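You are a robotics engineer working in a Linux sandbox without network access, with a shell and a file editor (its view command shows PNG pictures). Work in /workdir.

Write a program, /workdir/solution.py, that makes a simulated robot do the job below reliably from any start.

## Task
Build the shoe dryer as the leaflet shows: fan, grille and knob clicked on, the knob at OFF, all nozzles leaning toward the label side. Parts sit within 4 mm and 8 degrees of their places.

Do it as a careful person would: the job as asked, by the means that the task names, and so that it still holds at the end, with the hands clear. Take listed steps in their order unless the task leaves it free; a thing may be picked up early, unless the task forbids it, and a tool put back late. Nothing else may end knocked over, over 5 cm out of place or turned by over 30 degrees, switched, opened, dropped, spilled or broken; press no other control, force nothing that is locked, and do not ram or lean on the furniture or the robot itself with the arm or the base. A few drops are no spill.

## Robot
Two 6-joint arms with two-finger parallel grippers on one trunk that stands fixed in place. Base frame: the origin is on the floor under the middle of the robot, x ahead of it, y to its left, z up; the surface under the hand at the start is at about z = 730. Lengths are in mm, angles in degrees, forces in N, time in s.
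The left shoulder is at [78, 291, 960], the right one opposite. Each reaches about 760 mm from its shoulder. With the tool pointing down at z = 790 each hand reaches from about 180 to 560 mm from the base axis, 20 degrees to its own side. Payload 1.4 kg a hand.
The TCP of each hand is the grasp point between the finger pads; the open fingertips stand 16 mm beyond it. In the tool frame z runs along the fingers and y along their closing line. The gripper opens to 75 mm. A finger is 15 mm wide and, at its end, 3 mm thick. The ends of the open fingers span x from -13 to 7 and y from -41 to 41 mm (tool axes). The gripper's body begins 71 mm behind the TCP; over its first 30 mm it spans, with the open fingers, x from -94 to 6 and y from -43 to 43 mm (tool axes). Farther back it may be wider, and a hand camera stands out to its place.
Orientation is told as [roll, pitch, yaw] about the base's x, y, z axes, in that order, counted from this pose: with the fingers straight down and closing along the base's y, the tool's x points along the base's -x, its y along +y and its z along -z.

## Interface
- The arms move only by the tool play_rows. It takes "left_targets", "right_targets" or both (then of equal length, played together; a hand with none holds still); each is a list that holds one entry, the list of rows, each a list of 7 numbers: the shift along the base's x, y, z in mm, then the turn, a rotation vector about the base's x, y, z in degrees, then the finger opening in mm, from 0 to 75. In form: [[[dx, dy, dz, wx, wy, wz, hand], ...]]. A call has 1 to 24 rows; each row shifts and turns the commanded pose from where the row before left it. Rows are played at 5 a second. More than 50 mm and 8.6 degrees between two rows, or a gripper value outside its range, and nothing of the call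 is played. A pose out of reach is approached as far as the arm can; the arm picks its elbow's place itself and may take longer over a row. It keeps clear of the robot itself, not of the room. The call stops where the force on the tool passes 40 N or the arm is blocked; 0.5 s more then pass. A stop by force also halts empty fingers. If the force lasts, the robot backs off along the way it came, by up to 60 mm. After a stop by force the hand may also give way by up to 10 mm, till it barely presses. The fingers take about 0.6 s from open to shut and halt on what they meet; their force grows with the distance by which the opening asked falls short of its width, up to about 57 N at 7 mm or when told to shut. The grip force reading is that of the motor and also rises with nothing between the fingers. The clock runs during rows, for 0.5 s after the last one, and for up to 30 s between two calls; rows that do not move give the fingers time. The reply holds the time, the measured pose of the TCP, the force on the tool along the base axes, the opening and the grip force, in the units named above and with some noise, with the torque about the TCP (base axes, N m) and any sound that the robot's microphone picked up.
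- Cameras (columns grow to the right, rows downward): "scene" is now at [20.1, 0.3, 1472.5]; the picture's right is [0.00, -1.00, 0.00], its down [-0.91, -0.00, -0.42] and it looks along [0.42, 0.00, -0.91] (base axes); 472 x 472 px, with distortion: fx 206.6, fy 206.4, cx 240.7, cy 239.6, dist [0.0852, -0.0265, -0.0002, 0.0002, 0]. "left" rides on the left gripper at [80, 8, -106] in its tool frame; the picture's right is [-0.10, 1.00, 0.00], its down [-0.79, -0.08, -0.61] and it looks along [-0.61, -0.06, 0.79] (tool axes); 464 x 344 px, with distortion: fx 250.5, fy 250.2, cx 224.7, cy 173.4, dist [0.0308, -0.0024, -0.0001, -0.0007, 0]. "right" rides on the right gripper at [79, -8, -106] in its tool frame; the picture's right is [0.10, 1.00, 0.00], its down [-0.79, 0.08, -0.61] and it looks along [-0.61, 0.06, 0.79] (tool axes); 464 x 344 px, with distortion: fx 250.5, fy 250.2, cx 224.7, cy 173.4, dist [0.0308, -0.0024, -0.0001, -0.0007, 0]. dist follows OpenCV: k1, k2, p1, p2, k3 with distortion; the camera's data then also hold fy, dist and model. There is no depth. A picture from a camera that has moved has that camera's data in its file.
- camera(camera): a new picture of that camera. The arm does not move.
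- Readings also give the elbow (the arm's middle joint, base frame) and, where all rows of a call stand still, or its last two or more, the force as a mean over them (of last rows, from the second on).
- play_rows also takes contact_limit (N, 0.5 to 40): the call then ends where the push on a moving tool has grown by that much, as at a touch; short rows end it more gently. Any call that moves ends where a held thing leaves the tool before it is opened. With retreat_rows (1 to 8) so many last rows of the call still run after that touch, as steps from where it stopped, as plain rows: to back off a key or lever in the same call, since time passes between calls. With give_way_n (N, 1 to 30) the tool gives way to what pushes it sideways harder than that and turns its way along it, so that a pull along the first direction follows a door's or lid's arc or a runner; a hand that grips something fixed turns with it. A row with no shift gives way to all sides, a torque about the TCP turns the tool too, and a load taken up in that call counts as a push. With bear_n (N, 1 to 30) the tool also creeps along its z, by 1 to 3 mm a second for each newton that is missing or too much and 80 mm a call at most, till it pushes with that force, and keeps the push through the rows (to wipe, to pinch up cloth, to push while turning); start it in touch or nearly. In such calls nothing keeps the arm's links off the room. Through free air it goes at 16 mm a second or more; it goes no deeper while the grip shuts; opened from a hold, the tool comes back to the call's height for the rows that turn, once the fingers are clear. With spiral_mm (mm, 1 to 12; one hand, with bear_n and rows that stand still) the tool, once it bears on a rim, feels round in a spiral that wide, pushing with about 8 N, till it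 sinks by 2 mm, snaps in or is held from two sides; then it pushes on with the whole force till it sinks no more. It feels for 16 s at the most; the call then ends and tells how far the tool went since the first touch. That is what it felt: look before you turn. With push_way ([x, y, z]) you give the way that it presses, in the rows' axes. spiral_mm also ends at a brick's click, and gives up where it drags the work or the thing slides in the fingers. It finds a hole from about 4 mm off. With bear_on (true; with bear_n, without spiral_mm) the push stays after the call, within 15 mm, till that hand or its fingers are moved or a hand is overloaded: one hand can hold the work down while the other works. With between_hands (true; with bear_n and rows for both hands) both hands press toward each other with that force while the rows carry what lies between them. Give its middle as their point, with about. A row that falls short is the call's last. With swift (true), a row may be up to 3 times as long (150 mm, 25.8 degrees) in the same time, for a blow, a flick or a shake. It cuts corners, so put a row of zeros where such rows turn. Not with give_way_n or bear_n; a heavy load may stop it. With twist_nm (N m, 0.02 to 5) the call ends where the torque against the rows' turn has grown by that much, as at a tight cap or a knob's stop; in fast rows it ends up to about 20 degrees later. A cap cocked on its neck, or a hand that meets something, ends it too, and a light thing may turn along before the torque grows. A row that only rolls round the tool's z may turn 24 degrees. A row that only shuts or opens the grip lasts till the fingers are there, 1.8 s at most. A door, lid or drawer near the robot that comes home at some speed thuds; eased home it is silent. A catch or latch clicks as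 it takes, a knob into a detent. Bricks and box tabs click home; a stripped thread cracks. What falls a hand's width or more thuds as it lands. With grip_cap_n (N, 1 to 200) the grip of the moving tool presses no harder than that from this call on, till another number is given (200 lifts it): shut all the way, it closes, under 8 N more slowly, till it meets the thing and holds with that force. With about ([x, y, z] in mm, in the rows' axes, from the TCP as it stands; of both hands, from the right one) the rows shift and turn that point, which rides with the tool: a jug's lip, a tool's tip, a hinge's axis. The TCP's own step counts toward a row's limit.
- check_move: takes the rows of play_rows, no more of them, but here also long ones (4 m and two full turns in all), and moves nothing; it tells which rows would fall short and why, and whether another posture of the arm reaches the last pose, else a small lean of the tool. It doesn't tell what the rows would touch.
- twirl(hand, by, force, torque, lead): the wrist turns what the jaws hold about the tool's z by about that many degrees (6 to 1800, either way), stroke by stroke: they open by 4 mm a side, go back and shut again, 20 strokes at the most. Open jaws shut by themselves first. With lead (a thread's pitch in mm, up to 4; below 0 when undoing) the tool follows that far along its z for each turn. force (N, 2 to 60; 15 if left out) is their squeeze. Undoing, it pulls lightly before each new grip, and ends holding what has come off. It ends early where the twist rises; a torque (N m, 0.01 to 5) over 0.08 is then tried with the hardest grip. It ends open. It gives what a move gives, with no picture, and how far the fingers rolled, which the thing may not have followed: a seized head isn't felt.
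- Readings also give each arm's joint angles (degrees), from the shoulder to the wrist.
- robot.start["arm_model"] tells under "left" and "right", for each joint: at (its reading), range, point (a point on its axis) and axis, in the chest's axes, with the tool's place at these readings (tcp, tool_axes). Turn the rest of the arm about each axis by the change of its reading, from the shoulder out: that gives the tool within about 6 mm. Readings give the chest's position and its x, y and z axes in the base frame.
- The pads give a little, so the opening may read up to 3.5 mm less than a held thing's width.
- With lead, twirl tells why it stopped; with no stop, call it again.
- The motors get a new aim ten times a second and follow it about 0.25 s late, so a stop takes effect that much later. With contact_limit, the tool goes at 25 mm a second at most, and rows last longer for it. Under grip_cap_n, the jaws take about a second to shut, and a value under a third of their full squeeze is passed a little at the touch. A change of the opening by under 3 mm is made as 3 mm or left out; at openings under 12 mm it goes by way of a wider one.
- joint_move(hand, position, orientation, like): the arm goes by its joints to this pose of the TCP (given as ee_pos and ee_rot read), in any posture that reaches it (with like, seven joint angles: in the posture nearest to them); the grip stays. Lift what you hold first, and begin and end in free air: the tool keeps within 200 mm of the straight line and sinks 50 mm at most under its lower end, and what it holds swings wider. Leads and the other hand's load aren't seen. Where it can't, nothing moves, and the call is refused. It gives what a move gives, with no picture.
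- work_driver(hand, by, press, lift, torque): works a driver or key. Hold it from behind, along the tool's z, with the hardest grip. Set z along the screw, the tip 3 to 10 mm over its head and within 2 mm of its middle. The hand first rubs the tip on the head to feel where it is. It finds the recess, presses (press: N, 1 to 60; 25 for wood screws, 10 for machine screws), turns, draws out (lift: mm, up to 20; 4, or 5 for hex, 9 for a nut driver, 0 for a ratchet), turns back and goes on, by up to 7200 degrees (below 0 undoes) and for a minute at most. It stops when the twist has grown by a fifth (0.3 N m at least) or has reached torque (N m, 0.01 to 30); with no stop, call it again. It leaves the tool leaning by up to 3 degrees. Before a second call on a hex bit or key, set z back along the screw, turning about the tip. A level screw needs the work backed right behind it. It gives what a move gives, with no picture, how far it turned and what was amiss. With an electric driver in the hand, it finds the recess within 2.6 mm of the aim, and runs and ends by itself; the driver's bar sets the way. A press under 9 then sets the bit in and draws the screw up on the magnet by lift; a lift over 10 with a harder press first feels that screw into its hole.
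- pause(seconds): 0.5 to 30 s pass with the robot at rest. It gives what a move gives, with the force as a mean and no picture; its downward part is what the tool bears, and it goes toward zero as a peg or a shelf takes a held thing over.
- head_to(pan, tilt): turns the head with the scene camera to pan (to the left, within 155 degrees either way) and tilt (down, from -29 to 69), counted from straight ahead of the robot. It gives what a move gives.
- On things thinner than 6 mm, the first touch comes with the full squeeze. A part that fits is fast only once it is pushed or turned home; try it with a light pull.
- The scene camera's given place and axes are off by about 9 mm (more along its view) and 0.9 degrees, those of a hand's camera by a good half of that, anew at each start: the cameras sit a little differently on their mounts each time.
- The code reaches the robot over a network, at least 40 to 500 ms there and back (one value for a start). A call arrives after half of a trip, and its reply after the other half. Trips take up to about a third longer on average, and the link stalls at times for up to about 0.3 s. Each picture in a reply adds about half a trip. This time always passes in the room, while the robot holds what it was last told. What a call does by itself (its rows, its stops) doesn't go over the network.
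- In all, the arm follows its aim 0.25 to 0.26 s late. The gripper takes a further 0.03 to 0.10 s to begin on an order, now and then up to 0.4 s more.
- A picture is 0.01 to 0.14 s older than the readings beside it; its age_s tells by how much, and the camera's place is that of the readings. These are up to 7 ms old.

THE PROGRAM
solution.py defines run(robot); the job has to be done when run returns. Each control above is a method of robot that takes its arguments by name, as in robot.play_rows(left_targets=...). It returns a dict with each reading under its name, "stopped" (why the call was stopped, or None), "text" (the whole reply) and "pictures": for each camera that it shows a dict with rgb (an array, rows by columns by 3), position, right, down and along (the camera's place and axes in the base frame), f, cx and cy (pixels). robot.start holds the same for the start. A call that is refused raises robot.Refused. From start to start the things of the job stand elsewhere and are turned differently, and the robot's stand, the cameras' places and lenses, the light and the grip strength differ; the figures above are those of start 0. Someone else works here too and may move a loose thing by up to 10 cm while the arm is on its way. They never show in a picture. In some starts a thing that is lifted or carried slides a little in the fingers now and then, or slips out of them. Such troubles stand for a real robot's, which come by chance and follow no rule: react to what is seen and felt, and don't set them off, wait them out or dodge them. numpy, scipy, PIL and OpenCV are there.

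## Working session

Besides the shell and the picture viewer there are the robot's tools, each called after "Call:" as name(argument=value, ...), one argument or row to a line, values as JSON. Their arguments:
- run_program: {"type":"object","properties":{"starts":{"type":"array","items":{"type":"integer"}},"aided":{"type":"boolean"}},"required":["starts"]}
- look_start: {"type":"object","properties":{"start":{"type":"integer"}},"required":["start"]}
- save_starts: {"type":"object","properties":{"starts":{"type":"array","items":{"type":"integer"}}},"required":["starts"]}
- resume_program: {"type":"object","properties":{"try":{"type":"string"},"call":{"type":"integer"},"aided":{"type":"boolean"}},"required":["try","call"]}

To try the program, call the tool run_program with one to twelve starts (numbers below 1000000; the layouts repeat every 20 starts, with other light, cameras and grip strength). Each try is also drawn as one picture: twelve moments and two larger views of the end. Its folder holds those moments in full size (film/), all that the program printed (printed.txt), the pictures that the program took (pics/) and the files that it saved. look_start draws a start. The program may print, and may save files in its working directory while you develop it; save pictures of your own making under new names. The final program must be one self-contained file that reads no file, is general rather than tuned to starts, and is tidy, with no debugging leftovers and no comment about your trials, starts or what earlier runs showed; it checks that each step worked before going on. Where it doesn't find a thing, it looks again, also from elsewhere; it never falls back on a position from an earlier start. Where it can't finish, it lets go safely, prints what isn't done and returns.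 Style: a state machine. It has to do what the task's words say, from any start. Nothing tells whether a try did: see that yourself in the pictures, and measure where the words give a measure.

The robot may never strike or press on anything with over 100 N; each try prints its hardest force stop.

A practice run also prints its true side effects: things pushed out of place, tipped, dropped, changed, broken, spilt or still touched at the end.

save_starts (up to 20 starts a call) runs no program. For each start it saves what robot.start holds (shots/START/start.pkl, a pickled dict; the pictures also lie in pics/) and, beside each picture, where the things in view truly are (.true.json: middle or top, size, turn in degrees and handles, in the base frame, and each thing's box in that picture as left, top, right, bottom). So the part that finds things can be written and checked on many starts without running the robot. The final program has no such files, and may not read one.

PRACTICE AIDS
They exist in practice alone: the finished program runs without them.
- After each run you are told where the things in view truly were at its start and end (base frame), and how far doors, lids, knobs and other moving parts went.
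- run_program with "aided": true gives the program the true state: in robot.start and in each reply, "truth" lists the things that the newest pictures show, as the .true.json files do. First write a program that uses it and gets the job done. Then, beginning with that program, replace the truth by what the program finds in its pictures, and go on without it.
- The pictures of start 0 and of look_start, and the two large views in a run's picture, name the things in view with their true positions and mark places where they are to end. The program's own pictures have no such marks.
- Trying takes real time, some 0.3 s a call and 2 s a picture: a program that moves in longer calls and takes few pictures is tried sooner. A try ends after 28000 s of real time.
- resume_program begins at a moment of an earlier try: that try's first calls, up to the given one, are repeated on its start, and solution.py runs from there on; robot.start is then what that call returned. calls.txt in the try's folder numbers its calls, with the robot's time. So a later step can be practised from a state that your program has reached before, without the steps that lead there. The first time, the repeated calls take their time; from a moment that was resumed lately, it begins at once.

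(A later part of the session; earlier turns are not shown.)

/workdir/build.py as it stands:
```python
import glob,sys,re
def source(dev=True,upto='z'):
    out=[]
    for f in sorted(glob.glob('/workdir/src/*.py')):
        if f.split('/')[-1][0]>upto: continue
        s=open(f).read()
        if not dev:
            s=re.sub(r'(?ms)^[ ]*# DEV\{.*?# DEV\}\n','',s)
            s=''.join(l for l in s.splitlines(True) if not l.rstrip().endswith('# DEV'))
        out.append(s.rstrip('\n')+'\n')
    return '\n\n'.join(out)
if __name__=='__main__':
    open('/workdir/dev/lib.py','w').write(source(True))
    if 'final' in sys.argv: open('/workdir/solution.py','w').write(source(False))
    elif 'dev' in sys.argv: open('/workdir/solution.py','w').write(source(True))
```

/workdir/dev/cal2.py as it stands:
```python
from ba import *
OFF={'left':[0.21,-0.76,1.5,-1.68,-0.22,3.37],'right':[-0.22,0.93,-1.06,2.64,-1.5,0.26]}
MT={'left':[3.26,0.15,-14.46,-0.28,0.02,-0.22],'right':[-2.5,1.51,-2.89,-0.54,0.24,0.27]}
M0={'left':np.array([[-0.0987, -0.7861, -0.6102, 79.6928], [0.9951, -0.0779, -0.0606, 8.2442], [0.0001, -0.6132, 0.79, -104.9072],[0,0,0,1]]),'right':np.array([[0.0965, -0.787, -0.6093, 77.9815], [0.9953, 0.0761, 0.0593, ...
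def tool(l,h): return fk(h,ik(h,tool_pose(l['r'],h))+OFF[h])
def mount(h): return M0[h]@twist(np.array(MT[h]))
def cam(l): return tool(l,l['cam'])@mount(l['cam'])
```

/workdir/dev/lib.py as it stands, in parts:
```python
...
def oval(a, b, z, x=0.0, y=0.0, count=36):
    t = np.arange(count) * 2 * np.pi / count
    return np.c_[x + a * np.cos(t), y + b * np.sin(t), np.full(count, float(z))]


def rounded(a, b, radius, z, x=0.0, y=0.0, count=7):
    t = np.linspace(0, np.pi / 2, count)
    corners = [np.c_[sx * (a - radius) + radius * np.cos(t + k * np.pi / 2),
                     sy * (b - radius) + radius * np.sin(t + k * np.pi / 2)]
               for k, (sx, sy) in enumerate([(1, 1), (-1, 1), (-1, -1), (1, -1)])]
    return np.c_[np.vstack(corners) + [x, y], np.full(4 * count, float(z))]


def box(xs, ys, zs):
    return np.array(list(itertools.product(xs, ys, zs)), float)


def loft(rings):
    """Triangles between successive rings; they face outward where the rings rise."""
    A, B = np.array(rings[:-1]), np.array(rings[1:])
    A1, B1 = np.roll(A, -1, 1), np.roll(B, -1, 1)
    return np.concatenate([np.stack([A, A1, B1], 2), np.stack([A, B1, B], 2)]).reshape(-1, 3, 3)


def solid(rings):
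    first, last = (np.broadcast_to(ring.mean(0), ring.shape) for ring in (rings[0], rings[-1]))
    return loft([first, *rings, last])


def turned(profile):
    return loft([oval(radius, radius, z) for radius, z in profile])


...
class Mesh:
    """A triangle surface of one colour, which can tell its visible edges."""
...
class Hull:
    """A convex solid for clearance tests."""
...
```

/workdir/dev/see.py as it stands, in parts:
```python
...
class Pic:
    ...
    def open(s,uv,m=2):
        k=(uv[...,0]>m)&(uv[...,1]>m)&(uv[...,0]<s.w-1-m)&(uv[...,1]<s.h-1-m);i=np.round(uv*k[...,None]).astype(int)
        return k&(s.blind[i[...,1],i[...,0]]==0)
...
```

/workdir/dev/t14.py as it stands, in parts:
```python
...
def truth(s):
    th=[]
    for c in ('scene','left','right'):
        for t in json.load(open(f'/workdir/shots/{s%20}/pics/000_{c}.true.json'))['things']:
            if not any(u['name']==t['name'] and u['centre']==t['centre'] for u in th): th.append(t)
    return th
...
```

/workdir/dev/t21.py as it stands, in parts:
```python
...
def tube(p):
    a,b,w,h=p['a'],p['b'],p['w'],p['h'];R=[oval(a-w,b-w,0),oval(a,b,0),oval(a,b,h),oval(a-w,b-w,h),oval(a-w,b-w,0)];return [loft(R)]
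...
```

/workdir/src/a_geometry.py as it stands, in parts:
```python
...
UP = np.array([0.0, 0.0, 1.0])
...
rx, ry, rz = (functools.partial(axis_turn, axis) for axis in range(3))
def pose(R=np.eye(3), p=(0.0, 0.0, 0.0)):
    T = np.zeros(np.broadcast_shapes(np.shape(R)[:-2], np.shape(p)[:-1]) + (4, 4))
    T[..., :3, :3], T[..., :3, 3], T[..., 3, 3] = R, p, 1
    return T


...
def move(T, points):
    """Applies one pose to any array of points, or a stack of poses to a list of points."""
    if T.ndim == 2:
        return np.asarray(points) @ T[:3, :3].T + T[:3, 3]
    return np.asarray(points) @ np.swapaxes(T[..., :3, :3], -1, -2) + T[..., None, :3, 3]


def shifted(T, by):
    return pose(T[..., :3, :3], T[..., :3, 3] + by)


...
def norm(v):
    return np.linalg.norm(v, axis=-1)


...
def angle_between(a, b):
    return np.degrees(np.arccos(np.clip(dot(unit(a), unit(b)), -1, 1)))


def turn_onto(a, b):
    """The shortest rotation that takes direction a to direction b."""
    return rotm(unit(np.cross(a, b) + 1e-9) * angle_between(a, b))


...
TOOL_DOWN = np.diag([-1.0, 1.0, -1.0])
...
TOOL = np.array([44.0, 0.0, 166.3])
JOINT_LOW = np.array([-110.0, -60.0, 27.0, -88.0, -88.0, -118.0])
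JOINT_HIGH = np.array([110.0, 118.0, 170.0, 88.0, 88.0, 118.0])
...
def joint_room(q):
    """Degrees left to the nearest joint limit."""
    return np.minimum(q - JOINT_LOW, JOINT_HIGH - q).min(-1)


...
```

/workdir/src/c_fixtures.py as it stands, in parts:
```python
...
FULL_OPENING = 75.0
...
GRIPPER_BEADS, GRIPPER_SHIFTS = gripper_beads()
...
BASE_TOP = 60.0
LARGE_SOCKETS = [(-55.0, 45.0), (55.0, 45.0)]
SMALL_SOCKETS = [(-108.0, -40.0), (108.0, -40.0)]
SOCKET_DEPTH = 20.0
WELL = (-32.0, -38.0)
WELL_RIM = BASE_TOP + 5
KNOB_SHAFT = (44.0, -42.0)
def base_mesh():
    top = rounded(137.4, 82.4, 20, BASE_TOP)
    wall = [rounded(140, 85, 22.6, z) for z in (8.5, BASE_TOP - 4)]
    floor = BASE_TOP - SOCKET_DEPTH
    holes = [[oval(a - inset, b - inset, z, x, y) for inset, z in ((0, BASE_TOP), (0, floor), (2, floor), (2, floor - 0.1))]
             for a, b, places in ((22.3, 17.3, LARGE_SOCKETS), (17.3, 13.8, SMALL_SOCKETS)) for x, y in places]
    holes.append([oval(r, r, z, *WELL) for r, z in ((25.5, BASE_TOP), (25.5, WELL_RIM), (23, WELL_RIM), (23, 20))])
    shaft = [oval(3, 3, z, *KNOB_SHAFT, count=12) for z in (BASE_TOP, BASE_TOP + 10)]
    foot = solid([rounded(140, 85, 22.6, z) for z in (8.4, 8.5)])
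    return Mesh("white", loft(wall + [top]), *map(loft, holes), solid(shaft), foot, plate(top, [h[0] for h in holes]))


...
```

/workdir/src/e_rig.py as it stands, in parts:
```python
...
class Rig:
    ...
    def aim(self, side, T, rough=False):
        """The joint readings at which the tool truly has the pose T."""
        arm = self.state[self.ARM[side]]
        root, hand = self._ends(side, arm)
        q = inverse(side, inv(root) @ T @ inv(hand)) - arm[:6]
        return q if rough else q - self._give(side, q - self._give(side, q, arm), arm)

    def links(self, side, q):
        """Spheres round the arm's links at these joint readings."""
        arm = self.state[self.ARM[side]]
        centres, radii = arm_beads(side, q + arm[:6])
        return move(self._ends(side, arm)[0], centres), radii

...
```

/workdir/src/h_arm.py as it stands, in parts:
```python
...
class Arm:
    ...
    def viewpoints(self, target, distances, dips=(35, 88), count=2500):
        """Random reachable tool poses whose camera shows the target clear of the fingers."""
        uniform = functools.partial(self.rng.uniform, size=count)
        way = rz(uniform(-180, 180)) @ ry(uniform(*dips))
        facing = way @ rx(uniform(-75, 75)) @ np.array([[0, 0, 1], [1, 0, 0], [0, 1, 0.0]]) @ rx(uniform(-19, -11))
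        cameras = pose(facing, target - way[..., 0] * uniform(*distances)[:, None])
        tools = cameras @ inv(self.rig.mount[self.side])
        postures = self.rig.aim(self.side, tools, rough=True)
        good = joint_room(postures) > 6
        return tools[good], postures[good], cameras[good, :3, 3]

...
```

```bash
cd /workdir && cat dev/sh.py dev/t14.py dev/t19.py dev/sol_survey.py dev/mont.py dev/t18.py
```

```text
import pickle,sys,json
sys.path.insert(0,'/workdir/dev')
from lib import *
from mont import mont
np.set_printoptions(precision=2,suppress=True,linewidth=200)
def draw(pic,items,sc=2,crop=None,gamma=.7,step=3):
    im=cv2.resize((255*(pic.raw[...,::-1]/255.)**gamma).astype(np.uint8),None,fx=sc,fy=sc,interpolation=cv2.INTER_CUBIC);U=[]
    for mesh,T in items:
        P,N,rim=mesh.outline(inv(T)[:3,3],step/250);C=move(T,P);uv=(pic.pixel(C)+.5)*sc-.5;ok=(C[:,2]>10)
        for u,r in zip(uv[ok],rim[ok]): cv2.circle(im,(int(round(u[0])),int(round(u[1]))),1 if sc>2 else 0,(0,255,0) if r else (255,255,0),-1)
        U.append(uv[ok])
    if crop:
        U=np.vstack(U);c=(U.min(0)+U.max(0))/2 if len(U) else np.array([0.,0]);im=cv2.getRectSubPix(im,(crop,crop),(float(round(c[0]))+.5,float(round(c[1]))+.5))
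    return im if pic.camera=='scene' else cv2.rotate(im,cv2.ROTATE_180)
def shape_ba(build,par,free,groups,colour=None,reaches=(6,5,4,3,3,2.5,2,2,2,2),sig=3,slack=1.,rslack=.15,select=None,pose_sd=(5,5,5,3,3,3),quiet=False):
    "groups: list of dict(T=world pose, views=[(pic,frame)], sd=optional). per-view 6-dof slack"
    p0=dict(par);n=len(free)
    for g in groups: g.setdefault('slip',np.zeros((len(g['views']),6)));g.setdefault('T0',g['T'])
    sg_=np.array([sig[k] if isinstance(sig,dict) else sig for k in free])
    for it,reach in enumerate(reaches):
        mesh=Mesh(colour,*build(par));D=[]
        for k in free:
            q=dict(par);q[k]+=.01;D.append((np.concatenate(build(q))[mesh.keep].reshape(-1,3)[mesh.first]-mesh.verts)/.01)
        N=n+sum(6+6*len(g['views']) for g in groups);H=np.zeros((N,N));b=np.zeros(N);H[:n,:n]+=np.diag(1/sg_**2);b[:n]+=np.array([par[k]-p0[k] for k in free])/sg_**2;o=n;R=[]
        for g in groups:
            g['o']=o;W=1/np.array(g.get('sd',pose_sd))**2;ig=np.arange(o,o+6);H[ig,ig]+=W;b[ig]+=W*untwist(inv(g['T0'])@g['T']);o+=6
            for (pic,frame),slip in zip(g['views'],g['slip']):
                iv=np.arange(o,o+6);o+=6;W=1/np.array([slack]*3+[rslack]*3)**2;H[iv,iv]+=W;b[iv]+=W*slip
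                T=twist(slip)@frame@g['T'];M=Match(pic,[mesh],T,reach,select=select,spacing=2)
                if not len(M.points): continue
                r=M.miss(T);J=M.slopes(T);E,u=M.last
                Js=np.array([dot(J[:,:3],d[E[:,0]]*u+d[E[:,1]]*(1-u)) for d in D]).T.reshape(len(r),n)
                pull=J[:,:3]@T[:3,:3].T;Jv=np.c_[pull,np.radians(np.cross(move(T,M.points),pull))]
                J=np.c_[Js,J,Jv];s=max(.45,reach/4);w=M.weight/(1+(r/s)**2)**1.5/s**2/2;ix=np.r_[:n,ig,iv]
                H[np.ix_(ix,ix)]+=J.T@(J*w[:,None]);b[ix]+=J.T@(w*r);R.append(abs(r[M.weight>.3]))
        x=-np.linalg.solve(H,b)
        for k,d in zip(free,x): par[k]=float(par[k]+d)
        for g in groups:
            o=g['o'];g['T']=g['T']@twist(x[o:o+6]);g['slip']+=x[o+6:o+6+g['slip'].size].reshape(-1,6)
    sd=np.sqrt(np.diag(np.linalg.inv(H)))
    if not quiet: print('med',np.median(np.concatenate(R)).round(3),' '.join(f'{k}={par[k]:.2f}({s:.2f})' for k,s in zip(free,sd)))
    return Mesh(colour,*build(par))
def shown(mesh,g,idx=None,**kw): return [draw(p,[(mesh,twist(s)@f@g['T'])],**kw) for i,((p,f),s) in enumerate(zip(g['views'],g['slip'])) if idx is None or i in idx]
def load_survey(run,f='survey'):
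    rig,white,P=pickle.load(open(f'/workdir/runs/{run}/{f}.pkl','rb'))
    for p in P: p.image=cv2.GaussianBlur(p.raw.astype(np.float32),(0,0),.7);p.shade(white[p.camera])
    return rig,white,P
def hitdraw(pic,items,sc=1.5,others=()):
    im=(255*(pic.raw[...,::-1]/255.)**.7).astype(np.uint8);im[pic.blind>0]=im[pic.blind>0]//2+np.array([50,0,0],np.uint8)
    im=cv2.resize(im,None,fx=sc,fy=sc,interpolation=cv2.INTER_CUBIC)
    for meshes,T in items:
        M=Match(pic,meshes,T,2,[o for o in others if o[0] not in meshes]);uv=(pic.pixel(move(T,M.points))+.5)*sc-.5;ok=(abs(M.miss(T))<1)&(M.weight>.15)
        for u,o in zip(uv,ok): cv2.circle(im,(int(round(u[0])),int(round(u[1]))),1,(0,255,0) if o else (0,0,255),-1)
    return im if pic.camera=='scene' else cv2.rotate(im,cv2.ROTATE_180)
def tonedraw(p):
    t=p.tones;im=t['dark'][...,None]*[0,200,0]+t['white'][...,None]*[255,255,255]+t['orange'][...,None]*[0,60,255]+t['blue'][...,None]*[255,60,0]+t['wood'][...,None]*[0,110,130]
    im=np.clip(im,0,255).astype(np.uint8);im[p.blind>0]//=3
    return im if p.camera=='scene' else cv2.rotate(im,cv2.ROTATE_180)
from sh import *
def truth(s):
    th=[]
    for c in ('scene','left','right'):
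        for t in json.load(open(f'/workdir/shots/{s%20}/pics/000_{c}.true.json'))['things']:
            if not any(u['name']==t['name'] and u['centre']==t['centre'] for u in th): th.append(t)
    return th
def about(c):
    A=np.eye(6);A[:3,3:]=np.radians(np.array([[0,-c[2],c[1]],[c[2],0,-c[0]],[-c[1],c[0],0]]));return A
if __name__=='__main__':
  ALL={}
  for run in ('012_start3','012_start8','012_start16','012_start19'):
    rig,white,P=load_survey(run);rng=np.random.default_rng(0);O=[]
    for i,p in enumerate(P):
        for n in ('base','board'):
            T=inv(p.T)@rig.place(n);ms=FIXTURES[n].meshes[:1];oth=[(FIXTURES['base'].meshes[0],inv(p.T)@rig.place('base'))] if n=='board' else []
            M=Match(p,ms,T,2,oth)
            if len(M.points)<(80 if n=='board' else 120) and p.camera!='scene': continue
            A=about(M.points.mean(0));D=A@spread(4,4,4,.7,.7,.7)@A.T
            f=Fit([(p,np.eye(4),oth,.01)],ms,search_pose(p,ms,T,D,rng),D,(8,6,4,3,2,2),T)
            f=Fit([(p,np.eye(4),oth,.01)],ms,f.T,D*9,(2,2))
            if f.quality>.6: O.append(dict(cam=p.camera,q=p.joints,n=n,T=f.T,D=f.doubt,told=p.told,i=i))
    print(run,len(O),rig.state[:10],rig.state[16:26],rig.state[32:38]);ALL[run]=(O,rig.mount,rig.state,truth(int(run.split('start')[1])))
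  pickle.dump(ALL,open('free.pkl','wb'))
from t14 import *
RUNS=('012_start3','012_start8','012_start16','012_start19')
DATA={r:load_survey(r,'survey2') for r in RUNS}
def groups(name,centre,far=340,sd=(4,4,.4,.05,.05,3)):
    G=[]
    for r,(rig,w,P) in DATA.items():
        th=truth(int(r.split('start')[1]));to=[t for t in th if 'board' in t['name']][0];X=rig.place('board')@inv(pose(rz(to['yaw']),to['centre'][:2]+[730]))
        for t in th:
            if t['name']==name and t['tilt']==0:
                T=X@pose(rz(t['yaw']),t['centre']);c=T[:3,3];T=T@pose(p=-np.array(centre));z=T[2,3]-rig.level;T[2,3]=rig.level+min((0,10,14),key=lambda k:abs(k-z))
                if abs(T[2,3]-rig.level-14)<1: continue
                V=[(p,inv(p.T)) for p in P if p.camera!='scene' and norm(p.T[:3,3]-c)<far and move(inv(p.T),c)[2]>50 and p.sees(p.project(c+box(*[(-9,9)]*3)),8).all()]
                if len(V)>1: G.append(dict(T=T,views=V,sd=sd))
    print(name,[len(g['views']) for g in G]);return G
K=7
def nozzle(p):
    tab=np.array([[p[f'{v}{k}'] if f'{v}{k}' in p else 0 for v in 'yzabt'] for k in range(K)])
    rows=CubicSpline(np.arange(K),tab)(np.linspace(0,K-1,13))
    R=[oval(p['sa'],p['sb'],z,count=28) for z in (0,p['z0'])]+[oval(a,b,0,count=28)@rx(t).T+[0,y,z] for y,z,a,b,t in rows]
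    return [solid(R)]
def npar(tab,sa,sb):
    p=dict(sa=sa,sb=sb)
    for k,row in enumerate(tab):
        for v,x in zip('yzabt',row):
            if not(k==0 and v in 'yt'): p[f'{v}{k}']=float(x)
    return p
if __name__=='__main__':
    big=np.array([(0,14,21,16.5,0),(-1,26,22,17,8),(-6,40,21.5,15.5,22),(-15,54,20,13,38),(-27,66,17,9.5,50),(-39,74,13,6,58),(-48,78,8,2.5,62)])
    small=big*[.68,.74,.78,.78,1]+[0,4,0,0,0];out={};ims=[]
    for name,tab,sp,c in (('large orange nozzle',big,(18.3,13.3),(0,-16.5,40)),('small orange nozzle',small,(13.3,9.8),(0,-10,31))):
        p=npar(tab,*sp);G=groups(name,c);sig={k:(6 if k[0]=='t' else 2.5) for k in p}
        m=shape_ba(nozzle,p,list(p),G,'orange',reaches=(9,8,6,5,4,3,3,2,2,2),sig=sig,slack=.6,rslack=.12,quiet=True)
        print(p['sa'],p['sb']);print(np.array([[p.get(f'{v}{k}',0) for v in 'yzabt'] for k in range(K)]));print(m.verts.min(0),m.verts.max(0));out[name]=p
        for g in G[:4]: ims+=shown(m,g,range(3),sc=3,crop=300,step=2)
        ims=ims[:12*len(out)]
    pickle.dump(out,open('noz.pkl','wb'));mont(ims,6)
import sys,pickle,time
sys.path.insert(0,'/workdir/dev')
from lib import *
def run(robot):
    t0=time.process_time()
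    rng=np.random.default_rng(0);rig=Rig(robot.start);world=World(rig)
    for n in rig.PLACE: rig.put(n,[2000,0,0])
    arms={s:Arm(robot,world,s,rng) for s in SIDE};eyes=Eyes(robot,world,arms,rng)
    for a in arms.values(): a.park()
    p,res=eyes.find_fixtures();
    P=[]
    for s in SIDE:
        P+=eyes.survey(s);P+=eyes.survey(s);arms[s].park()
    for q in P: q.notes=[]
    P.append(p);p.notes=[]
    eyes.recalibrate(P)
    print([n for q in P for n in q.notes if not n[0]][:5])
    print(rig.state[38:].round(1).tolist(),time.process_time()-t0)
    for q in P: q.image=q.tones=q.bright=None
    pickle.dump((rig,eyes.white,P),open('survey.pkl','wb'))
import sys,cv2,glob,numpy as np
def mont(ims,cols,out='/workdir/v/a.png'):
    H=max(i.shape[0] for i in ims);W=max(i.shape[1] for i in ims)
    ims=[cv2.copyMakeBorder(i,0,H-i.shape[0],0,W-i.shape[1],cv2.BORDER_CONSTANT) for i in ims]
    while len(ims)%cols: ims.append(ims[0]*0)
    cv2.imwrite(out,np.vstack([np.hstack(ims[i:i+cols]) for i in range(0,len(ims),cols)]))
if __name__=='__main__':
    d,sel,cols,sc=sys.argv[1],sys.argv[2],int(sys.argv[3]),float(sys.argv[4])
    f=sorted(x for x in glob.glob(d+'/pics/*.png') if '/000_' not in x)
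    f=eval('f['+sel+']') if ':' in sel else [f[int(i)] for i in sel.split(',')]
    ims=[]
    for x in f:
        im=cv2.imread(x)
        if 'scene' not in x: im=cv2.rotate(im,cv2.ROTATE_180)
        im=cv2.resize(im,None,fx=sc,fy=sc,interpolation=cv2.INTER_CUBIC); cv2.putText(im,x.split('/')[-1][:-4],(3,im.shape[0]-5),0,.5,(0,255,255),1); ims.append(im)
    mont(ims,cols)
from t14 import *
class Fake: pass
def replay(run,verbose=True,half=False):
    old,white,P=load_survey(run);s=int(run.split('start')[1]);rng=np.random.default_rng(0)
    rig=Rig(pickle.load(open(f'/workdir/shots/{s}/start.pkl','rb')));w=World(rig);e=Eyes(None,w,{},rng);rig.mount=old.mount;e.white=white
    sc=P[-1];e.prepare(sc)
    for n,f in (('base',search_base),('board',search_board),('leaflet',search_leaflet)): rig.put(n,f(sc,730))
    e.learn(sc,('board','base','leaflet'))
    Q=P[:-1]
    if half: Q=[p for h in SIDE for p in [p for p in Q if p.camera==h][:9]]
    for p in Q:
        p.notes=[];e.prepare(p);e.learn(p)
    N1=[n for p in Q for n in p.notes]
    for p in P: p.notes=[]
    e.review(Q+[sc]);N2=[n for p in Q for n in p.notes]
    th=truth(s);tb=[t for t in th if 'base' in t['name']][0]
    if verbose:
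        for N in (N1,N2): print(run,[(n,np.mean([x[0] for x in N if x[1]==n]).round(2),np.median([x[3:] for x in N if x[1]==n],0)) for n in ('base','board')])
        print('   ',rig.state[66:],tb['centre'],tb['yaw'],sc.notes)
    return rig,e,Q+[sc]
if __name__=='__main__':
    for run in ('012_start3','012_start8','012_start16','012_start19'):
        rig,e,P=replay(run)
        for p in P: p.image=p.tones=p.bright=None
        pickle.dump((rig,e.white,P),open(f'/workdir/runs/{run}/survey2.pkl','wb'))
```

View /workdir/start0/pics/000_scene.png

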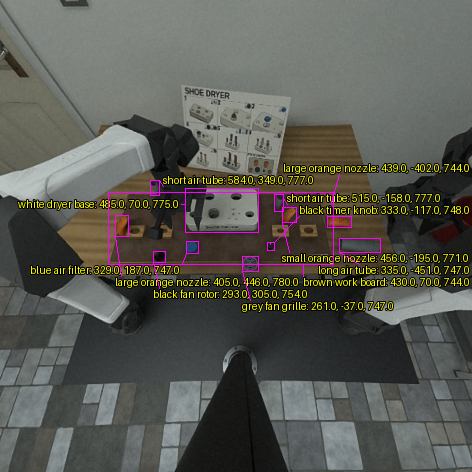

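```bash
cd /workdir/dev && python3 -c "
from t14 import *
for t in truth(0): print(t)
for s in range(20):
    print(s,' | '.join('%s %d,%d,%d y%d t%d'%(''.join(w[:2] for w in t['name'].split()),*t['centre'],t['yaw'],t['tilt']) for t in truth(s) if not any(k in t['name'] for k in ('leaflet','board','table'))))
"; cat t21.py
```

```text
{'name': 'white dryer base', 'centre': [485.0, 70.0, 775.0], 'size': [280.0, 170.0, 71.0], 'yaw': -90.0, 'tilt': 0, 'foot_top_z': [740.0, 811.0], 'box': [185, 188, 258, 232]}
{'name': 'blue air filter', 'centre': [329.0, 187.0, 747.0], 'size': [45.0, 45.0, 15.0], 'yaw': 31.0, 'tilt': 0, 'foot_top_z': [740.0, 755.0], 'box': [186, 241, 198, 253]}
{'name': 'short air tube', 'centre': [584.0, 349.0, 777.0], 'size': [33.0, 26.0, 75.0], 'yaw': 21.0, 'tilt': 0, 'foot_top_z': [740.0, 815.0], 'box': [150, 180, 159, 195]}
{'name': 'small orange nozzle', 'centre': [466.0, 314.0, 751.0], 'size': [34.0, 47.0, 62.0], 'yaw': 99.0, 'tilt': 66, 'foot_top_z': [717.0, 785.0]}
{'name': 'short air tube', 'centre': [515.0, -158.0, 777.0], 'size': [33.0, 26.0, 75.0], 'yaw': -166.0, 'tilt': 0, 'foot_top_z': [740.0, 815.0], 'box': [274, 194, 283, 211]}
{'name': 'small orange nozzle', 'centre': [456.0, -195.0, 771.0], 'size': [34.0, 47.0, 62.0], 'yaw': 33.0, 'tilt': 0, 'foot_top_z': [740.0, 802.0], 'box': [282, 207, 296, 222]}
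{'name': 'large orange nozzle', 'centre': [405.0, 446.0, 780.0], 'size': [44.0, 67.0, 80.0], 'yaw': 26.0, 'tilt': 0, 'foot_top_z': [740.0, 820.0], 'box': [115, 215, 128, 236]}
{'name': 'long air tube', 'centre': [335.0, -451.0, 747.0], 'size': [42.0, 33.0, 130.0], 'yaw': 174.0, 'tilt': 90, 'foot_top_z': [724.0, 771.0], 'box': [339, 238, 380, 252]}
{'name': 'large orange nozzle', 'centre': [439.0, -402.0, 744.0], 'size': [44.0, 67.0, 80.0], 'yaw': 0.0, 'tilt': 62, 'foot_top_z': [696.0, 792.0], 'box': [327, 216, 351, 227]}
{'name': 'black fan rotor', 'centre': [293.0, 305.0, 754.0], 'size': [38.0, 38.0, 29.0], 'yaw': 167.0, 'tilt': 0, 'foot_top_z': [740.0, 769.0], 'box': [153, 251, 165, 262]}
{'name': 'grey fan grille', 'centre': [261.0, -37.0, 747.0], 'size': [57.0, 57.0, 19.0], 'yaw': 94.0, 'tilt': 17, 'foot_top_z': [729.0, 765.0], 'box': [242, 256, 258, 271]}
{'name': 'black timer knob', 'centre': [333.0, -117.0, 748.0], 'size': [27.0, 27.0, 17.0], 'yaw': -92.0, 'tilt': 0, 'foot_top_z': [740.0, 757.0], 'box': [267, 242, 274, 250]}
{'name': 'brown work board', 'centre': [430.0, 70.0, 744.0], 'size': [840.0, 320.0, 28.0], 'yaw': -90.0, 'tilt': 0, 'foot_top_z': [730.0, 758.0], 'box': [108, 192, 333, 264]}
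0 whdrba 485,70,775 y-90 t0 | blaifi 329,187,747 y31 t0 | shaitu 584,349,777 y21 t0 | smorno 466,314,751 y99 t66 | shaitu 515,-158,777 y-166 t0 | smorno 456,-195,771 y33 t0 | laorno 405,446,780 y26 t0 | loaitu 335,-451,747 y174 t90 | laorno 439,-402,744 y0 t62 | blfaro 293,305,754 y167 t0 | grfagr 261,-37,747 y94 t17 | bltikn 333,-117,748 y-92 t0
1 whdrba 437,34,775 y-91 t0 | blaifi 220,190,746 y-83 t26 | shaitu 456,327,777 y87 t0 | smorno 367,299,775 y-20 t1 | shaitu 446,-212,777 y-90 t0 | smorno 380,-172,771 y-66 t0 | loaitu 532,382,805 y24 t0 | laorno 422,443,780 y105 t0 | loaitu 510,-333,805 y-111 t0 | laorno 412,-295,780 y-168 t0 | blfaro 250,393,754 y-83 t0 | grfagr 224,-14,749 y-123 t0 | bltikn 316,-140,748 y76 t0
2 whdrba 449,84,775 y73 t0 | blaifi 265,-126,747 y61 t0 | shaitu 447,337,777 y-154 t0 | smorno 299,313,771 y-18 t0 | shaitu 599,-188,743 y-99 t90 | smorno 405,-185,771 y-16 t0 | loaitu 562,342,795 y-153 t0 | laorno 417,432,780 y-105 t0 | loaitu 327,-444,747 y-2 t90 | laorno 479,-251,780 y72 t0 | blfaro 211,104,752 y-7 t29 | grfagr 239,21,749 y105 t0 | bltikn 280,-57,748 y-140 t0
3 whdrba 544,-44,775 y-96 t0 | blaifi 324,174,747 y-16 t0 | shaitu 624,261,777 y171 t0 | smorno 493,238,771 y-94 t0 | shaitu 543,-283,777 y-34 t0 | smorno 417,-262,775 y-91 t0 | loaitu 624,194,805 y-156 t0 | laorno 493,324,780 y-86 t0 | loaitu 382,-417,805 y-124 t0 | laorno 469,-389,756 y-18 t67 | blfaro 343,306,754 y55 t0 | grfagr 355,-56,749 y-2 t0 | bltikn 345,-186,748 y-83 t0
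4 whdrba 492,-34,775 y-89 t0 | blaifi 337,-1,747 y-89 t0 | shaitu 556,345,777 y-137 t0 | smorno 355,118,771 y-169 t0 | shaitu 574,-243,777 y126 t0 | smorno 454,-254,771 y-165 t0 | loaitu 556,222,805 y140 t0 | laorno 453,267,780 y18 t0 | loaitu 296,-339,805 y90 t0 | laorno 425,-418,780 y151 t0 | blfaro 280,64,754 y-75 t0 | grfagr 271,-91,748 y40 t18 | bltikn 306,-221,748 y-72 t0
5 whdrba 542,-41,775 y-88 t0 | blaifi 329,222,747 y20 t0 | shaitu 604,289,777 y-33 t0 | smorno 496,245,771 y103 t0 | shaitu 578,-232,777 y-107 t0 | smorno 498,-306,753 y0 t76 | loaitu 657,208,795 y-74 t0 | laorno 435,373,780 y-105 t0 | loaitu 367,-391,805 y66 t0 | laorno 505,-403,780 y-144 t0 | blfaro 502,180,754 y134 t0 | grfagr 389,-98,749 y-88 t0 | bltikn 429,-187,748 y-117 t0
6 whdrba 500,74,775 y-92 t0 | blaifi 475,296,747 y138 t0 | shaitu 551,454,777 y0 t0 | smorno 380,344,771 y3 t0 | shaitu 612,-292,767 y-31 t0 | smorno 477,-125,771 y111 t0 | loaitu 520,388,805 y1 t0 | laorno 383,472,780 y-25 t0 | loaitu 533,-336,805 y20 t0 | laorno 371,-303,780 y129 t0 | blfaro 457,463,754 y-126 t0 | grfagr 343,27,749 y-92 t0 | bltikn 264,-34,743 y-108 t87
7 whdrba 536,-71,775 y-90 t0 | blaifi 351,-40,747 y93 t0 | shaitu 640,218,777 y-103 t0 | smorno 416,137,771 y86 t0 | shaitu 633,-330,777 y117 t0 | smorno 437,-302,775 y-90 t0 | loaitu 585,174,805 y116 t0 | laorno 406,224,755 y-104 t64 | loaitu 523,-345,805 y-23 t0 | laorno 494,-496,780 y-32 t0 | blfaro 413,332,754 y136 t0 | grfagr 323,-122,749 y140 t0 | bltikn 377,-286,748 y157 t0
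8 whdrba 546,-88,775 y-2 t0 | blaifi 337,104,747 y-119 t0 | shaitu 618,182,777 y126 t0 | smorno 407,139,771 y93 t0 | shaitu 636,-281,777 y-56 t0 | smorno 416,-287,771 y110 t0 | loaitu 672,298,795 y-54 t0 | laorno 447,251,780 y-144 t0 | loaitu 353,-377,805 y-98 t0 | laorno 479,-372,780 y-125 t0 | blfaro 446,364,754 y133 t0 | grfagr 320,-112,749 y78 t20 | bltikn 368,-208,748 y-162 t0
9 whdrba 535,20,775 y-90 t0 | blaifi 393,-132,747 y-28 t0 | shaitu 550,335,777 y111 t0 | smorno 532,252,771 y141 t0 | shaitu 702,-270,743 y-82 t90 | smorno 481,-173,771 y-76 t0 | loaitu 661,352,795 y-129 t0 | laorno 425,325,784 y-180 t9 | loaitu 371,-378,805 y98 t0 | laorno 510,-262,780 y-19 t0 | blfaro 346,383,754 y44 t0 | grfagr 380,-32,749 y-90 t0 | bltikn 323,-140,748 y35 t0
10 whdrba 485,-30,775 y-90 t0 | blaifi 304,143,747 y126 t0 | shaitu 515,224,777 y49 t0 | smorno 378,155,771 y151 t0 | smorno 308,-266,771 y-147 t0 | loaitu 543,336,805 y12 t0 | laorno 451,340,780 y153 t0 | loaitu 470,-297,805 y-169 t0 | laorno 345,-540,752 y-118 t128 | blfaro 334,47,754 y-134 t0 | grfagr 289,-64,749 y115 t0 | bltikn 282,-149,748 y121 t0
11 whdrba 485,-80,775 y-90 t0 | blaifi 290,-41,747 y175 t0 | shaitu 511,158,777 y15 t0 | smorno 444,215,771 y-12 t0 | shaitu 606,-441,767 y87 t0 | smorno 465,-299,751 y66 t66 | loaitu 588,167,805 y-92 t0 | laorno 409,340,770 y29 t0 | loaitu 487,-489,805 y-13 t0 | laorno 482,-375,754 y98 t62 | blfaro 273,87,754 y-137 t0 | grfagr 330,-132,749 y-90 t0 | bltikn 330,-207,748 y-140 t0
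12 whdrba 489,-85,775 y-92 t0 | blaifi 325,175,747 y53 t0 | shaitu 562,169,777 y110 t0 | smorno 471,141,771 y169 t0 | shaitu 572,-297,777 y-116 t0 | smorno 462,-332,771 y27 t0 | loaitu 595,279,805 y178 t0 | laorno 365,263,780 y148 t0 | loaitu 569,-477,805 y-163 t0 | laorno 436,-469,780 y-44 t0 | blfaro 318,60,754 y126 t0 | grfagr 296,-150,749 y-91 t0 | bltikn 262,-261,745 y91 t37
13 whdrba 535,20,775 y-90 t0 | blaifi 322,147,747 y-35 t0 | shaitu 698,307,746 y163 t90 | smorno 435,250,775 y-90 t0 | shaitu 633,-219,777 y106 t0 | smorno 512,-233,771 y146 t0 | loaitu 542,399,805 y77 t0 | laorno 484,456,749 y168 t70 | loaitu 582,-369,805 y-17 t0 | laorno 494,-383,780 y139 t0 | blfaro 524,264,754 y116 t0 | grfagr 322,-14,749 y17 t0 | bltikn 380,-160,748 y-28 t0
14 whdrba 485,-130,775 y-90 t0 | blaifi 263,-98,745 y-180 t23 | shaitu 570,246,777 y-1 t0 | smorno 455,118,771 y-32 t0 | shaitu 497,-370,777 y49 t0 | smorno 385,-360,775 y-90 t0 | loaitu 539,128,805 y78 t0 | laorno 416,334,744 y-169 t63 | loaitu 479,-536,805 y3 t0 | laorno 466,-461,780 y-148 t0 | blfaro 327,192,754 y115 t0 | grfagr 283,-176,749 y-62 t0 | bltikn 330,-257,748 y-140 t0
15 whdrba 435,70,775 y-90 t0 | blaifi 209,167,744 y47 t19 | shaitu 489,327,777 y25 t0 | smorno 335,300,775 y-90 t0 | shaitu 570,-225,767 y166 t0 | smorno 399,-145,771 y22 t0 | loaitu 488,455,805 y77 t0 | laorno 281,444,780 y-38 t0 | loaitu 442,-349,805 y141 t0 | laorno 401,-240,780 y17 t0 | blfaro 423,378,754 y-38 t0 | grfagr 240,29,749 y169 t0 | bltikn 269,-111,748 y36 t0
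16 whdrba 435,20,775 y-90 t0 | blaifi 211,257,745 y-43 t21 | shaitu 473,281,777 y91 t0 | smorno 295,198,771 y-52 t0 | shaitu 598,-298,743 y94 t90 | smorno 426,-227,771 y-177 t0 | loaitu 514,400,805 y11 t0 | laorno 314,313,763 y153 t52 | loaitu 465,-480,746 y-176 t90 | laorno 292,-285,757 y-36 t71 | blfaro 399,294,754 y-32 t0 | grfagr 210,-77,747 y157 t16 | bltikn 252,-161,748 y140 t0
17 whdrba 535,20,775 y-90 t0 | blaifi 356,149,747 y-135 t0 | smorno 374,255,751 y-72 t66 | shaitu 706,-365,743 y-100 t90 | smorno 513,-211,771 y111 t0 | loaitu 567,394,805 y178 t0 | laorno 385,335,780 y-90 t0 | loaitu 522,-278,805 y49 t0 | laorno 461,-500,752 y118 t128 | blfaro 308,39,751 y120 t23 | grfagr 349,-81,749 y-90 t0 | bltikn 305,-165,743 y-95 t85
18 whdrba 485,-80,775 y-90 t0 | blaifi 274,140,747 y118 t0 | shaitu 566,259,777 y-64 t0 | smorno 464,171,771 y18 t0 | shaitu 551,-265,777 y87 t0 | smorno 463,-290,771 y138 t0 | loaitu 667,196,747 y-90 t90 | laorno 475,305,780 y-19 t0 | loaitu 315,-348,805 y-92 t0 | laorno 472,-495,780 y-31 t0 | blfaro 369,322,754 y144 t0 | grfagr 330,-132,749 y-90 t0 | bltikn 363,-266,748 y177 t0
19 whdrba 535,-130,775 y-90 t0 | blaifi 316,-94,746 y-164 t26 | shaitu 609,126,777 y29 t0 | smorno 484,157,771 y166 t0 | smorno 494,-331,771 y65 t0 | loaitu 733,222,751 y-162 t90 | laorno 497,393,752 y-34 t128 | loaitu 333,-420,805 y123 t0 | laorno 539,-419,780 y99 t0 | blfaro 396,43,754 y42 t0 | grfagr 314,-181,748 y174 t18 | bltikn 341,-264,748 y-145 t0
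from t19 import *
import cal2
DATA['012_start8'][2].pop(26)
def tube(p):
    a,b,w,h=p['a'],p['b'],p['w'],p['h'];R=[oval(a-w,b-w,0),oval(a,b,0),oval(a,b,h),oval(a-w,b-w,h),oval(a-w,b-w,0)];return [loft(R)]
def cyl(p): return [turned([(0,0),(p['r'],0),(p['r'],p['h']-p['c']),(p['r']-p['c'],p['h']),(0,p['h'])])]
def fan(p): return [turned([(0,0),(p['r'],0),(p['r'],p['d']),(p['rb'],p['d']+.01),(p['rb'],p['hb']),(p['rh'],p['hb']),(p['rh'],p['h']),(0,p['h'])])]
ims=[]
for name,b,p,col,c in (('long air tube',tube,dict(a=21.3,b=16.5,w=2,h=130),'dark',65),('short air tube',tube,dict(a=16.5,b=13,w=2,h=75),'dark',37.5),
    ('blue air filter',cyl,dict(r=22.5,h=15,c=1),'blue',7.5),('grey fan grille',cyl,dict(r=28.5,h=19,c=.7),'dark',9.5),('black timer knob',cyl,dict(r=13.5,h=17,c=.7),'dark',8.5),('black fan rotor',fan,dict(r=19,d=2,rb=17.5,hb=14,rh=6,h=29),'dark',14.5)):
    G=groups(name,(0,0,c),360)
    m=shape_ba(b,p,list(p),G,col,reaches=(7,5,4,3,3,2,2,2),sig=2,slack=.6,rslack=.12)
    vs=sorted([(norm(inv(f@g['T'])[:3,3]),i,j) for i,g in enumerate(G) for j,(q,f) in enumerate(g['views'])])[:3]
    for d,i,j in vs: ims+=shown(m,G[i],[j],sc=4 if b!=tube else 2,crop=300,step=2)
mont(ims,6)
def base(p):
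    h=p['h'];top=rounded(p['A']-p['c'],p['B']-p['c'],p['r']-p['c'],h);wall=[rounded(p['A'],p['B'],p['r'],z) for z in (p['f'],h-p['cz'])]
    holes=[[oval(p[k+'a']-i,p[k+'b']-i,z,x,y) for i,z in ((0,h),(0,h-p[k+'d']),(p[k+'w'],h-p[k+'d']),(p[k+'w'],h-p[k+'d']-.1))] for k,pl in (('l',LARGE_SOCKETS),('s',SMALL_SOCKETS)) for x,y in pl]
    holes.append([oval(r,r,z,*WELL) for r,z in ((p['wo'],h),(p['wo'],h+p['wh']),(p['wi'],h+p['wh']),(p['wi'],h-p['ld']),(p['wl'],h-p['ld']),(p['wl'],p['wf']),(p['mr'],p['wf']),(p['mr'],p['mh']),(0,p['mh']))])
    return [loft(wall+[top]),*map(loft,holes),solid([oval(3,3,z,*KNOB_SHAFT,count=12) for z in (h,h+p['kh'])]),solid([rounded(p['A'],p['B'],p['r'],z) for z in (p['f']-.1,p['f'])]),plate(top,[x[0] for x in holes])]
p=dict(h=60.5,A=140,B=85,r=22.6,c=2.6,cz=4,f=8.5,la=22.3,lb=17.3,ld=20,lw=2,sa=17.3,sb=13.8,sd=20,sw=2,wo=25.5,wh=5,wi=23,ld2=0,wl=21.5,wf=16,mr=9,mh=22,kh=10);p['lz']=4
def base2(p):
    q=dict(p);T=base(q);h=p['h']
    T[5]=loft([oval(r,r,z,*WELL) for r,z in ((p['wo'],h),(p['wo'],h+p['wh']),(p['wi'],h+p['wh']),(p['wi'],h+p['wh']-p['lz']),(p['wl'],h+p['wh']-p['lz']),(p['wl'],p['wf']),(p['mr'],p['wf']),(p['mr'],p['mh']),(0,p['mh']))]);return T
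G=[dict(T=rig.place('base'),sd=(.3,.3,.2,.02,.02,.1),views=[(q,inv(q.T)) for q in P if q.camera!='scene' and any(n[0] and n[1]=='base' and n[2]>200 for n in q.notes)]) for rig,w,P in DATA.values()]
m=shape_ba(base2,p,[k for k in p if k!='ld2'],G,'white',reaches=(4,4,3,3,2,2,2),sig=2,slack=.6,rslack=.12)
```

```bash
cd /workdir && python3 - <<'E'
import re
def sub(f,a,b):
    s=open(f).read(); assert a in s,(f,a); open(f,'w').write(s.replace(a,b))
sub('src/a_geometry.py','-60.0, 27.0,','-60.0, 38.0,')
sub('src/c_fixtures.py','((22.3, 17.3, LARGE_SOCKETS), (17.3, 13.8, SMALL_SOCKETS))','((22.2, 17.2, LARGE_SOCKETS), (17.2, 13.7, SMALL_SOCKETS))')
sub('src/c_fixtures.py','WELL_RIM = BASE_TOP + 5','WELL_RIM = BASE_TOP + 4.8')
sub('src/c_fixtures.py','top = rounded(137.4, 82.4, 20, BASE_TOP)','top = rounded(137.2, 82.2, 19.7, BASE_TOP)')
sub('src/c_fixtures.py','(8.5, BASE_TOP - 4)','(8.5, BASE_TOP - 3.2)')
sub('src/e_rig.py','''    def links(self, side, q):''','''    def reach(self, side, T):
        """Rough joint readings for tool poses, and the degrees left to a limit, as read or truly."""
        q = self.aim(side, T, rough=True)
        return q, np.minimum(joint_room(q), joint_room(q + self.state[self.ARM[side]][:6]))

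    def links(self, side, q):''')
sub('src/h_arm.py','''        postures = self.rig.aim(self.side, tools, rough=True)
        good = joint_room(postures) > 6
''','''        postures, room = self.rig.reach(self.side, tools)
        good = room > 6
''')
E
cat > src/f_parts.py <<'E'
# ---------------------------------------------------------------- the parts
# A part's frame lies in the middle of its underside, with z up as when it is fitted.

PICK_GAP = 18.0
RELEASE_GAP = 8.0
ALL_ROUND = np.arange(0, 360, 15)
SPINS = pose(rz(ALL_ROUND))


def grip_family(centre, pad, width, headings, leans, cost=0.0):
    """Grips, each as tool pose, width and cost, that put a point between the pads on a centre.

    At heading 0 the fingers close along the part's y; the lean turns the tool about that line.
    """
    return [(pose(rz(turn) @ ry(-lean) @ TOOL_DOWN, centre) @ pose(p=-np.array(pad)), width, cost + (lean / 60) ** 2)
            for turn in headings for lean in leans]


def gripper_spheres(opening):
    return GRIPPER_BEADS + np.multiply.outer(np.multiply.outer(opening, GRIPPER_SHIFTS), [0, 1, 0, 0])


def thinned(points, gap):
    """Indices of a subset of the points that leaves none farther than gap from it."""
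    chosen, apart = [0], norm(points - points[0])
    while apart.max() > gap:
        chosen.append(apart.argmax())
        apart = np.minimum(apart, norm(points - points[chosen[-1]]))
    return np.array(chosen)


class Kind:
    """A sort of part: its looks, its solid shape, the poses that look alike, and how to grip it."""

    def __init__(self, name, mesh, stacks, twins, grips, squeeze=200):
        self.name, self.colour, self.meshes, self.twins, self.squeeze = name, mesh.colour, [mesh], twins, squeeze
        self.hulls = [Hull(np.vstack(rings)) for rings in stacks]
        self.verts = np.vstack([hull.verts for hull in self.hulls])
        self.centre, self.radius = mesh.centre, mesh.radius
        cells = box(*(np.arange(low + 1, high, 2) for low, high in zip(self.verts.min(0), self.verts.max(0))))
        depth = self.distance(cells)
        self.volume, self.mass_centre = 8.0 * (depth < 0).sum(), cells[depth < 0].mean(0)
        skin = cells[(depth < -1) & (depth > -3)]
        self.skin = skin[thinned(skin, self.radius / 6)]
        self.rests = self._rests()
        tools, widths, costs = map(np.array, zip(*grips))
        free = self._clear_of_gripper(tools, widths + PICK_GAP, 1.5) & self._clear_of_gripper(tools, widths, -2.5)
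        self.grips, self.widths, self.grip_costs = tools[free], widths[free], costs[free]

    def distance(self, points):
        return np.min([hull.distance(points) for hull in self.hulls], 0)

    def _clear_of_gripper(self, tools, openings, gap):
        spheres = gripper_spheres(np.minimum(openings, FULL_OPENING))
        return np.array([(self.distance(move(T, s[:, :3])) - s[:, 3]).min() > gap for T, s in zip(tools, spheres)])

    def _rests(self):
        """Poses in which the part stays put on level ground at z = 0, with its mass over the origin."""
        faces = ConvexHull(self.verts - self.mass_centre).equations
        downs = [-UP]
        for face in faces[np.argsort(-faces[:, 3])]:
            lowest = (faces[faces[:, :3] @ face[:3] > 0.97, 3] < face[3] + 0.01).all()
            if lowest and (self.twins[:, :3, :3] @ face[:3] @ np.transpose(downs)).max() < 0.85:
                downs.append(face[:3])
        turns = np.array([turn_onto(down, -UP) for down in downs])
        rests = pose(turns, -turns @ self.mass_centre)
        return shifted(rests, -move(rests, self.verts)[..., 2].min(1)[:, None] * UP)

    def nearest_twin(self, T, like):
        """Of the poses that look like T, the one turned most like another."""
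        twins = T @ self.twins
        return twins[np.einsum("nij,ij->n", twins[:, :3, :3], like[:3, :3]).argmax()]


def with_flips(twins, height):
    return np.concatenate([twins, twins @ pose(rx(180), height * UP)])


def drum(radius, low, high):
    return [oval(radius, radius, z, count=24) for z in (low, high)]


def drum_mesh(colour, radius, height):
    return Mesh(colour, turned([(0, 0), (radius, 0), (radius, height - 0.9), (radius - 0.9, height), (0, height)]))


def tube_kind(name, a, b, height):
    rings = [oval(a - wall, b - wall, z) for wall, z in ((2.3, 0), (0, 0), (0, height), (2.3, height), (2.3, 0))]
    grips = [grip for z, cost in ((height - 16, 0), (height - 34, 0.3)) for turn, width, extra in ((0, 2 * b, 0), (90, 2 * a, 0.2))
             for grip in grip_family((0, 0, z), (-3, 0, 2), width, [turn], range(-90, 91, 10), cost + extra)]
    return Kind(name, Mesh("dark", loft(rings)), [rings[1:3]], with_flips(pose(rz([0, 180])), height), grips)


def nozzle_kind(name, spigot, sections):
    """Sections, from the shoulder to the mouth, are ovals given as y, z, the two half axes and the tilt."""
    rows = CubicSpline(np.arange(len(sections)), sections)(np.linspace(0, len(sections) - 1, 13))
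    rings = [oval(*spigot, z, count=28) for z in (0, rows[0, 1])]
    rings += [oval(a, b, 0, count=28) @ rx(tilt).T + [0, y, z] for y, z, a, b, tilt in rows]
    grips = [grip for (y, z, a, _, _), cost in ((rows[2], 0), (rows[4], 0.3))
             for grip in grip_family((0, y, z + 2), (-2, 0, 5), 2 * a, (90, 270), range(-110, 111, 10), cost)]
    y, z, _, b, _ = rows[2]
    grips += grip_family((0, y, z - 2), (0, 0, 9), 2 * b, (0, 180), range(-110, 111, 10), 1.0)
    stacks = [rings[0:2], rings[2:7], rings[6:10], rings[9:]]
    return Kind(name, Mesh("orange", solid(rings)), stacks, np.eye(4)[None], grips)


LEANS = range(-60, 71, 10)
FAN = Kind("fan", Mesh("dark", turned([(0, 0), (18.8, 0), (18.8, 2), (17, 2.1), (17, 13), (5.9, 13), (5.9, 28.7), (0, 28.7)])),
           [drum(18.8, 0, 14), drum(5.9, 14, 28.7)], SPINS, grip_family((0, 0, 23.5), (0.5, 0, 10.5), 11.8, [0], range(-60, 71, 5)))
FILTER = Kind("filter", drum_mesh("blue", 22.2, 15), [drum(22.2, 0, 15)], with_flips(SPINS, 15),
              grip_family((0, 0, 12.5), (0.5, 0, 11), 44.4, [0], LEANS), squeeze=8)
GRILLE = Kind("grille", drum_mesh("dark", 28.5, 19), [drum(28.5, 0, 19)], SPINS,
              grip_family((0, 0, 12), (0, 0, 9), 57, [0], LEANS))
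KNOB = Kind("knob", drum_mesh("dark", 13.3, 17), [drum(13.3, 0, 17)], np.eye(4)[None],
            grip_family((0, 0, 11), (0, 0, 10), 26.6, ALL_ROUND, LEANS))
SHORT_TUBE = tube_kind("short tube", 16.7, 13.2, 75)
LONG_TUBE = tube_kind("long tube", 21.7, 16.7, 130)
SMALL_NOZZLE = nozzle_kind("small nozzle", (13.3, 9.8), [
    (0, 12, 16.58, 13.09, 0), (-0.17, 24.59, 17.21, 13.96, 10.23), (-3.06, 34, 16.76, 12.06, 16.97),
    (-11.36, 44.57, 16.09, 9.77, 40.65), (-21.18, 52.46, 14.77, 7.24, 50.76), (-28.42, 57.54, 11.36, 4.56, 57.08),
    (-32.17, 59.55, 7.96, 3.1, 64.49)])
LARGE_NOZZLE = nozzle_kind("large nozzle", (18.3, 13.3), [
    (0, 12.44, 21.79, 15.88, 0), (0.95, 24.92, 22.21, 16.75, 8.46), (-3.98, 39.22, 21.69, 13.29, 17.41),
    (-16.93, 53.9, 20.92, 11.83, 37.62), (-29.19, 64.76, 19.46, 9.68, 50.44), (-38.97, 71.27, 16.51, 6.18, 57.45),
    (-47.86, 77.43, 10.5, 3.94, 66.06)])


class Seat:
    """Where a part belongs: its pose in the base's frame, and how deep it goes in to get there."""

    def __init__(self, kind, place, height, depth, under=None):
        self.kind, self.T, self.depth, self.under = kind, pose(p=(*place, height)), depth, under
        self.part = None


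def leaflet_steps():
    """The seats, grouped into the leaflet's steps."""
    fan = Seat(FAN, WELL, 25, WELL_RIM - 25)
    pad = Seat(FILTER, WELL, BASE_TOP, 5, fan)
    short, long = ([Seat(kind, place, BASE_TOP - SOCKET_DEPTH, SOCKET_DEPTH) for place in places]
                   for kind, places in ((SHORT_TUBE, SMALL_SOCKETS), (LONG_TUBE, LARGE_SOCKETS)))
    small, large = ([Seat(kind, tube.T[:2, 3], tube.T[2, 3] + tube.kind.verts[:, 2].max() - 12.2, 12.2, tube) for tube in tubes]
                    for kind, tubes in ((SMALL_NOZZLE, short), (LARGE_NOZZLE, long)))
    return [[fan], [pad], [Seat(KNOB, KNOB_SHAFT, BASE_TOP, 10), Seat(GRILLE, WELL, BASE_TOP, 15, pad)], long + short, small, large]


class Part:
    """One part; its pose T is None while it is held or not found."""

    def __init__(self, kind):
        self.kind, self.T, self.seat = kind, None, None

    @property
    def centre(self):
        return move(self.T, self.kind.centre)
E
python3 build.py && cd dev && time python3 -c "
from sh import *
for k in (FAN,FILTER,GRILLE,KNOB,SHORT_TUBE,LONG_TUBE,SMALL_NOZZLE,LARGE_NOZZLE):
    print(k.name,len(k.grips),len(k.skin),k.volume,k.mass_centre,[(-r[2,:3].round(2),round(float(angle_between(r[:3,2],UP)))) for r in k.rests])
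"
```

```text
fan 13 66 17192.0 [0.06 0.06 8.19] [(array([ 0., -0., -1.]), 0), (array([0.46, 0.6 , 0.66]), 131), (array([ 0.61,  0.79, -0.  ]), 90), (array([-0.67, -0.67,  0.33]), 109)]
filter 14 107 21616.0 [-0.01 -0.01  7.  ] [(array([ 0., -0., -1.]), 0), (array([-0.79, -0.61, -0.  ]), 90)]
grille 14 92 45792.0 [-0.09 -0.09  9.  ] [(array([ 0., -0., -1.]), 0), (array([-0.67, -0.67,  0.33]), 109), (array([-0.79, -0.61, -0.  ]), 90)]
knob 336 107 8896.0 [-0.17 -0.17  8.  ] [(array([ 0., -0., -1.]), 0), (array([-0.67, -0.67,  0.33]), 109), (array([-0.79, -0.61, -0.  ]), 90), (array([-0.13, -0.99, -0.  ]), 90), (array([-0.99,  0.13, -0.  ]), 90), (array([ 0.61, -0.79, -0.  ]), 90), (array([-0.61,  0.79, -0.  ]), 90), (array([ 0.99, -0.13, -0.  ]), 90), (array([ 0.13,  0.99, -0.  ]), 90), (array([ 0.79,  0.61, -0.  ]), 90)]
short tube 76 81 51800.0 [ 0.12 -0.2  37.  ] [(array([ 0., -0., -1.]), 0), (array([ 0.07, -1.  , -0.  ]), 90)]
long tube 76 68 149240.0 [-0.13 -0.05 65.  ] [(array([ 0., -0., -1.]), 0), (array([-0.07, -1.  , -0.  ]), 90)]
small nozzle 106 85 37456.0 [-0.02 -5.48 30.3 ] [(array([ 0., -0., -1.]), 0), (array([-0.07,  0.78,  0.62]), 128), (array([-0.08, -0.92, -0.39]), 67), (array([-0.96, -0.25, -0.08]), 85), (array([ 0.96, -0.25, -0.08]), 85), (array([-0.09,  0.99,  0.06]), 93), (array([-0.  , -0.9 ,  0.43]), 116)]
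large nozzle 93 83 76960.0 [ 0.01 -9.24 37.56] [(array([ 0., -0., -1.]), 0), (array([0.06, 0.77, 0.64]), 129), (array([ 0.07, -0.9 , -0.44]), 64), (array([ 0.98, -0.17, -0.05]), 87), (array([-0.98, -0.17, -0.05]), 87), (array([0.08, 0.99, 0.09]), 95), (array([-0.  , -0.91,  0.41]), 114)]
real	0m1.020s
user	0m1.337s
sys	0m0.125s
```

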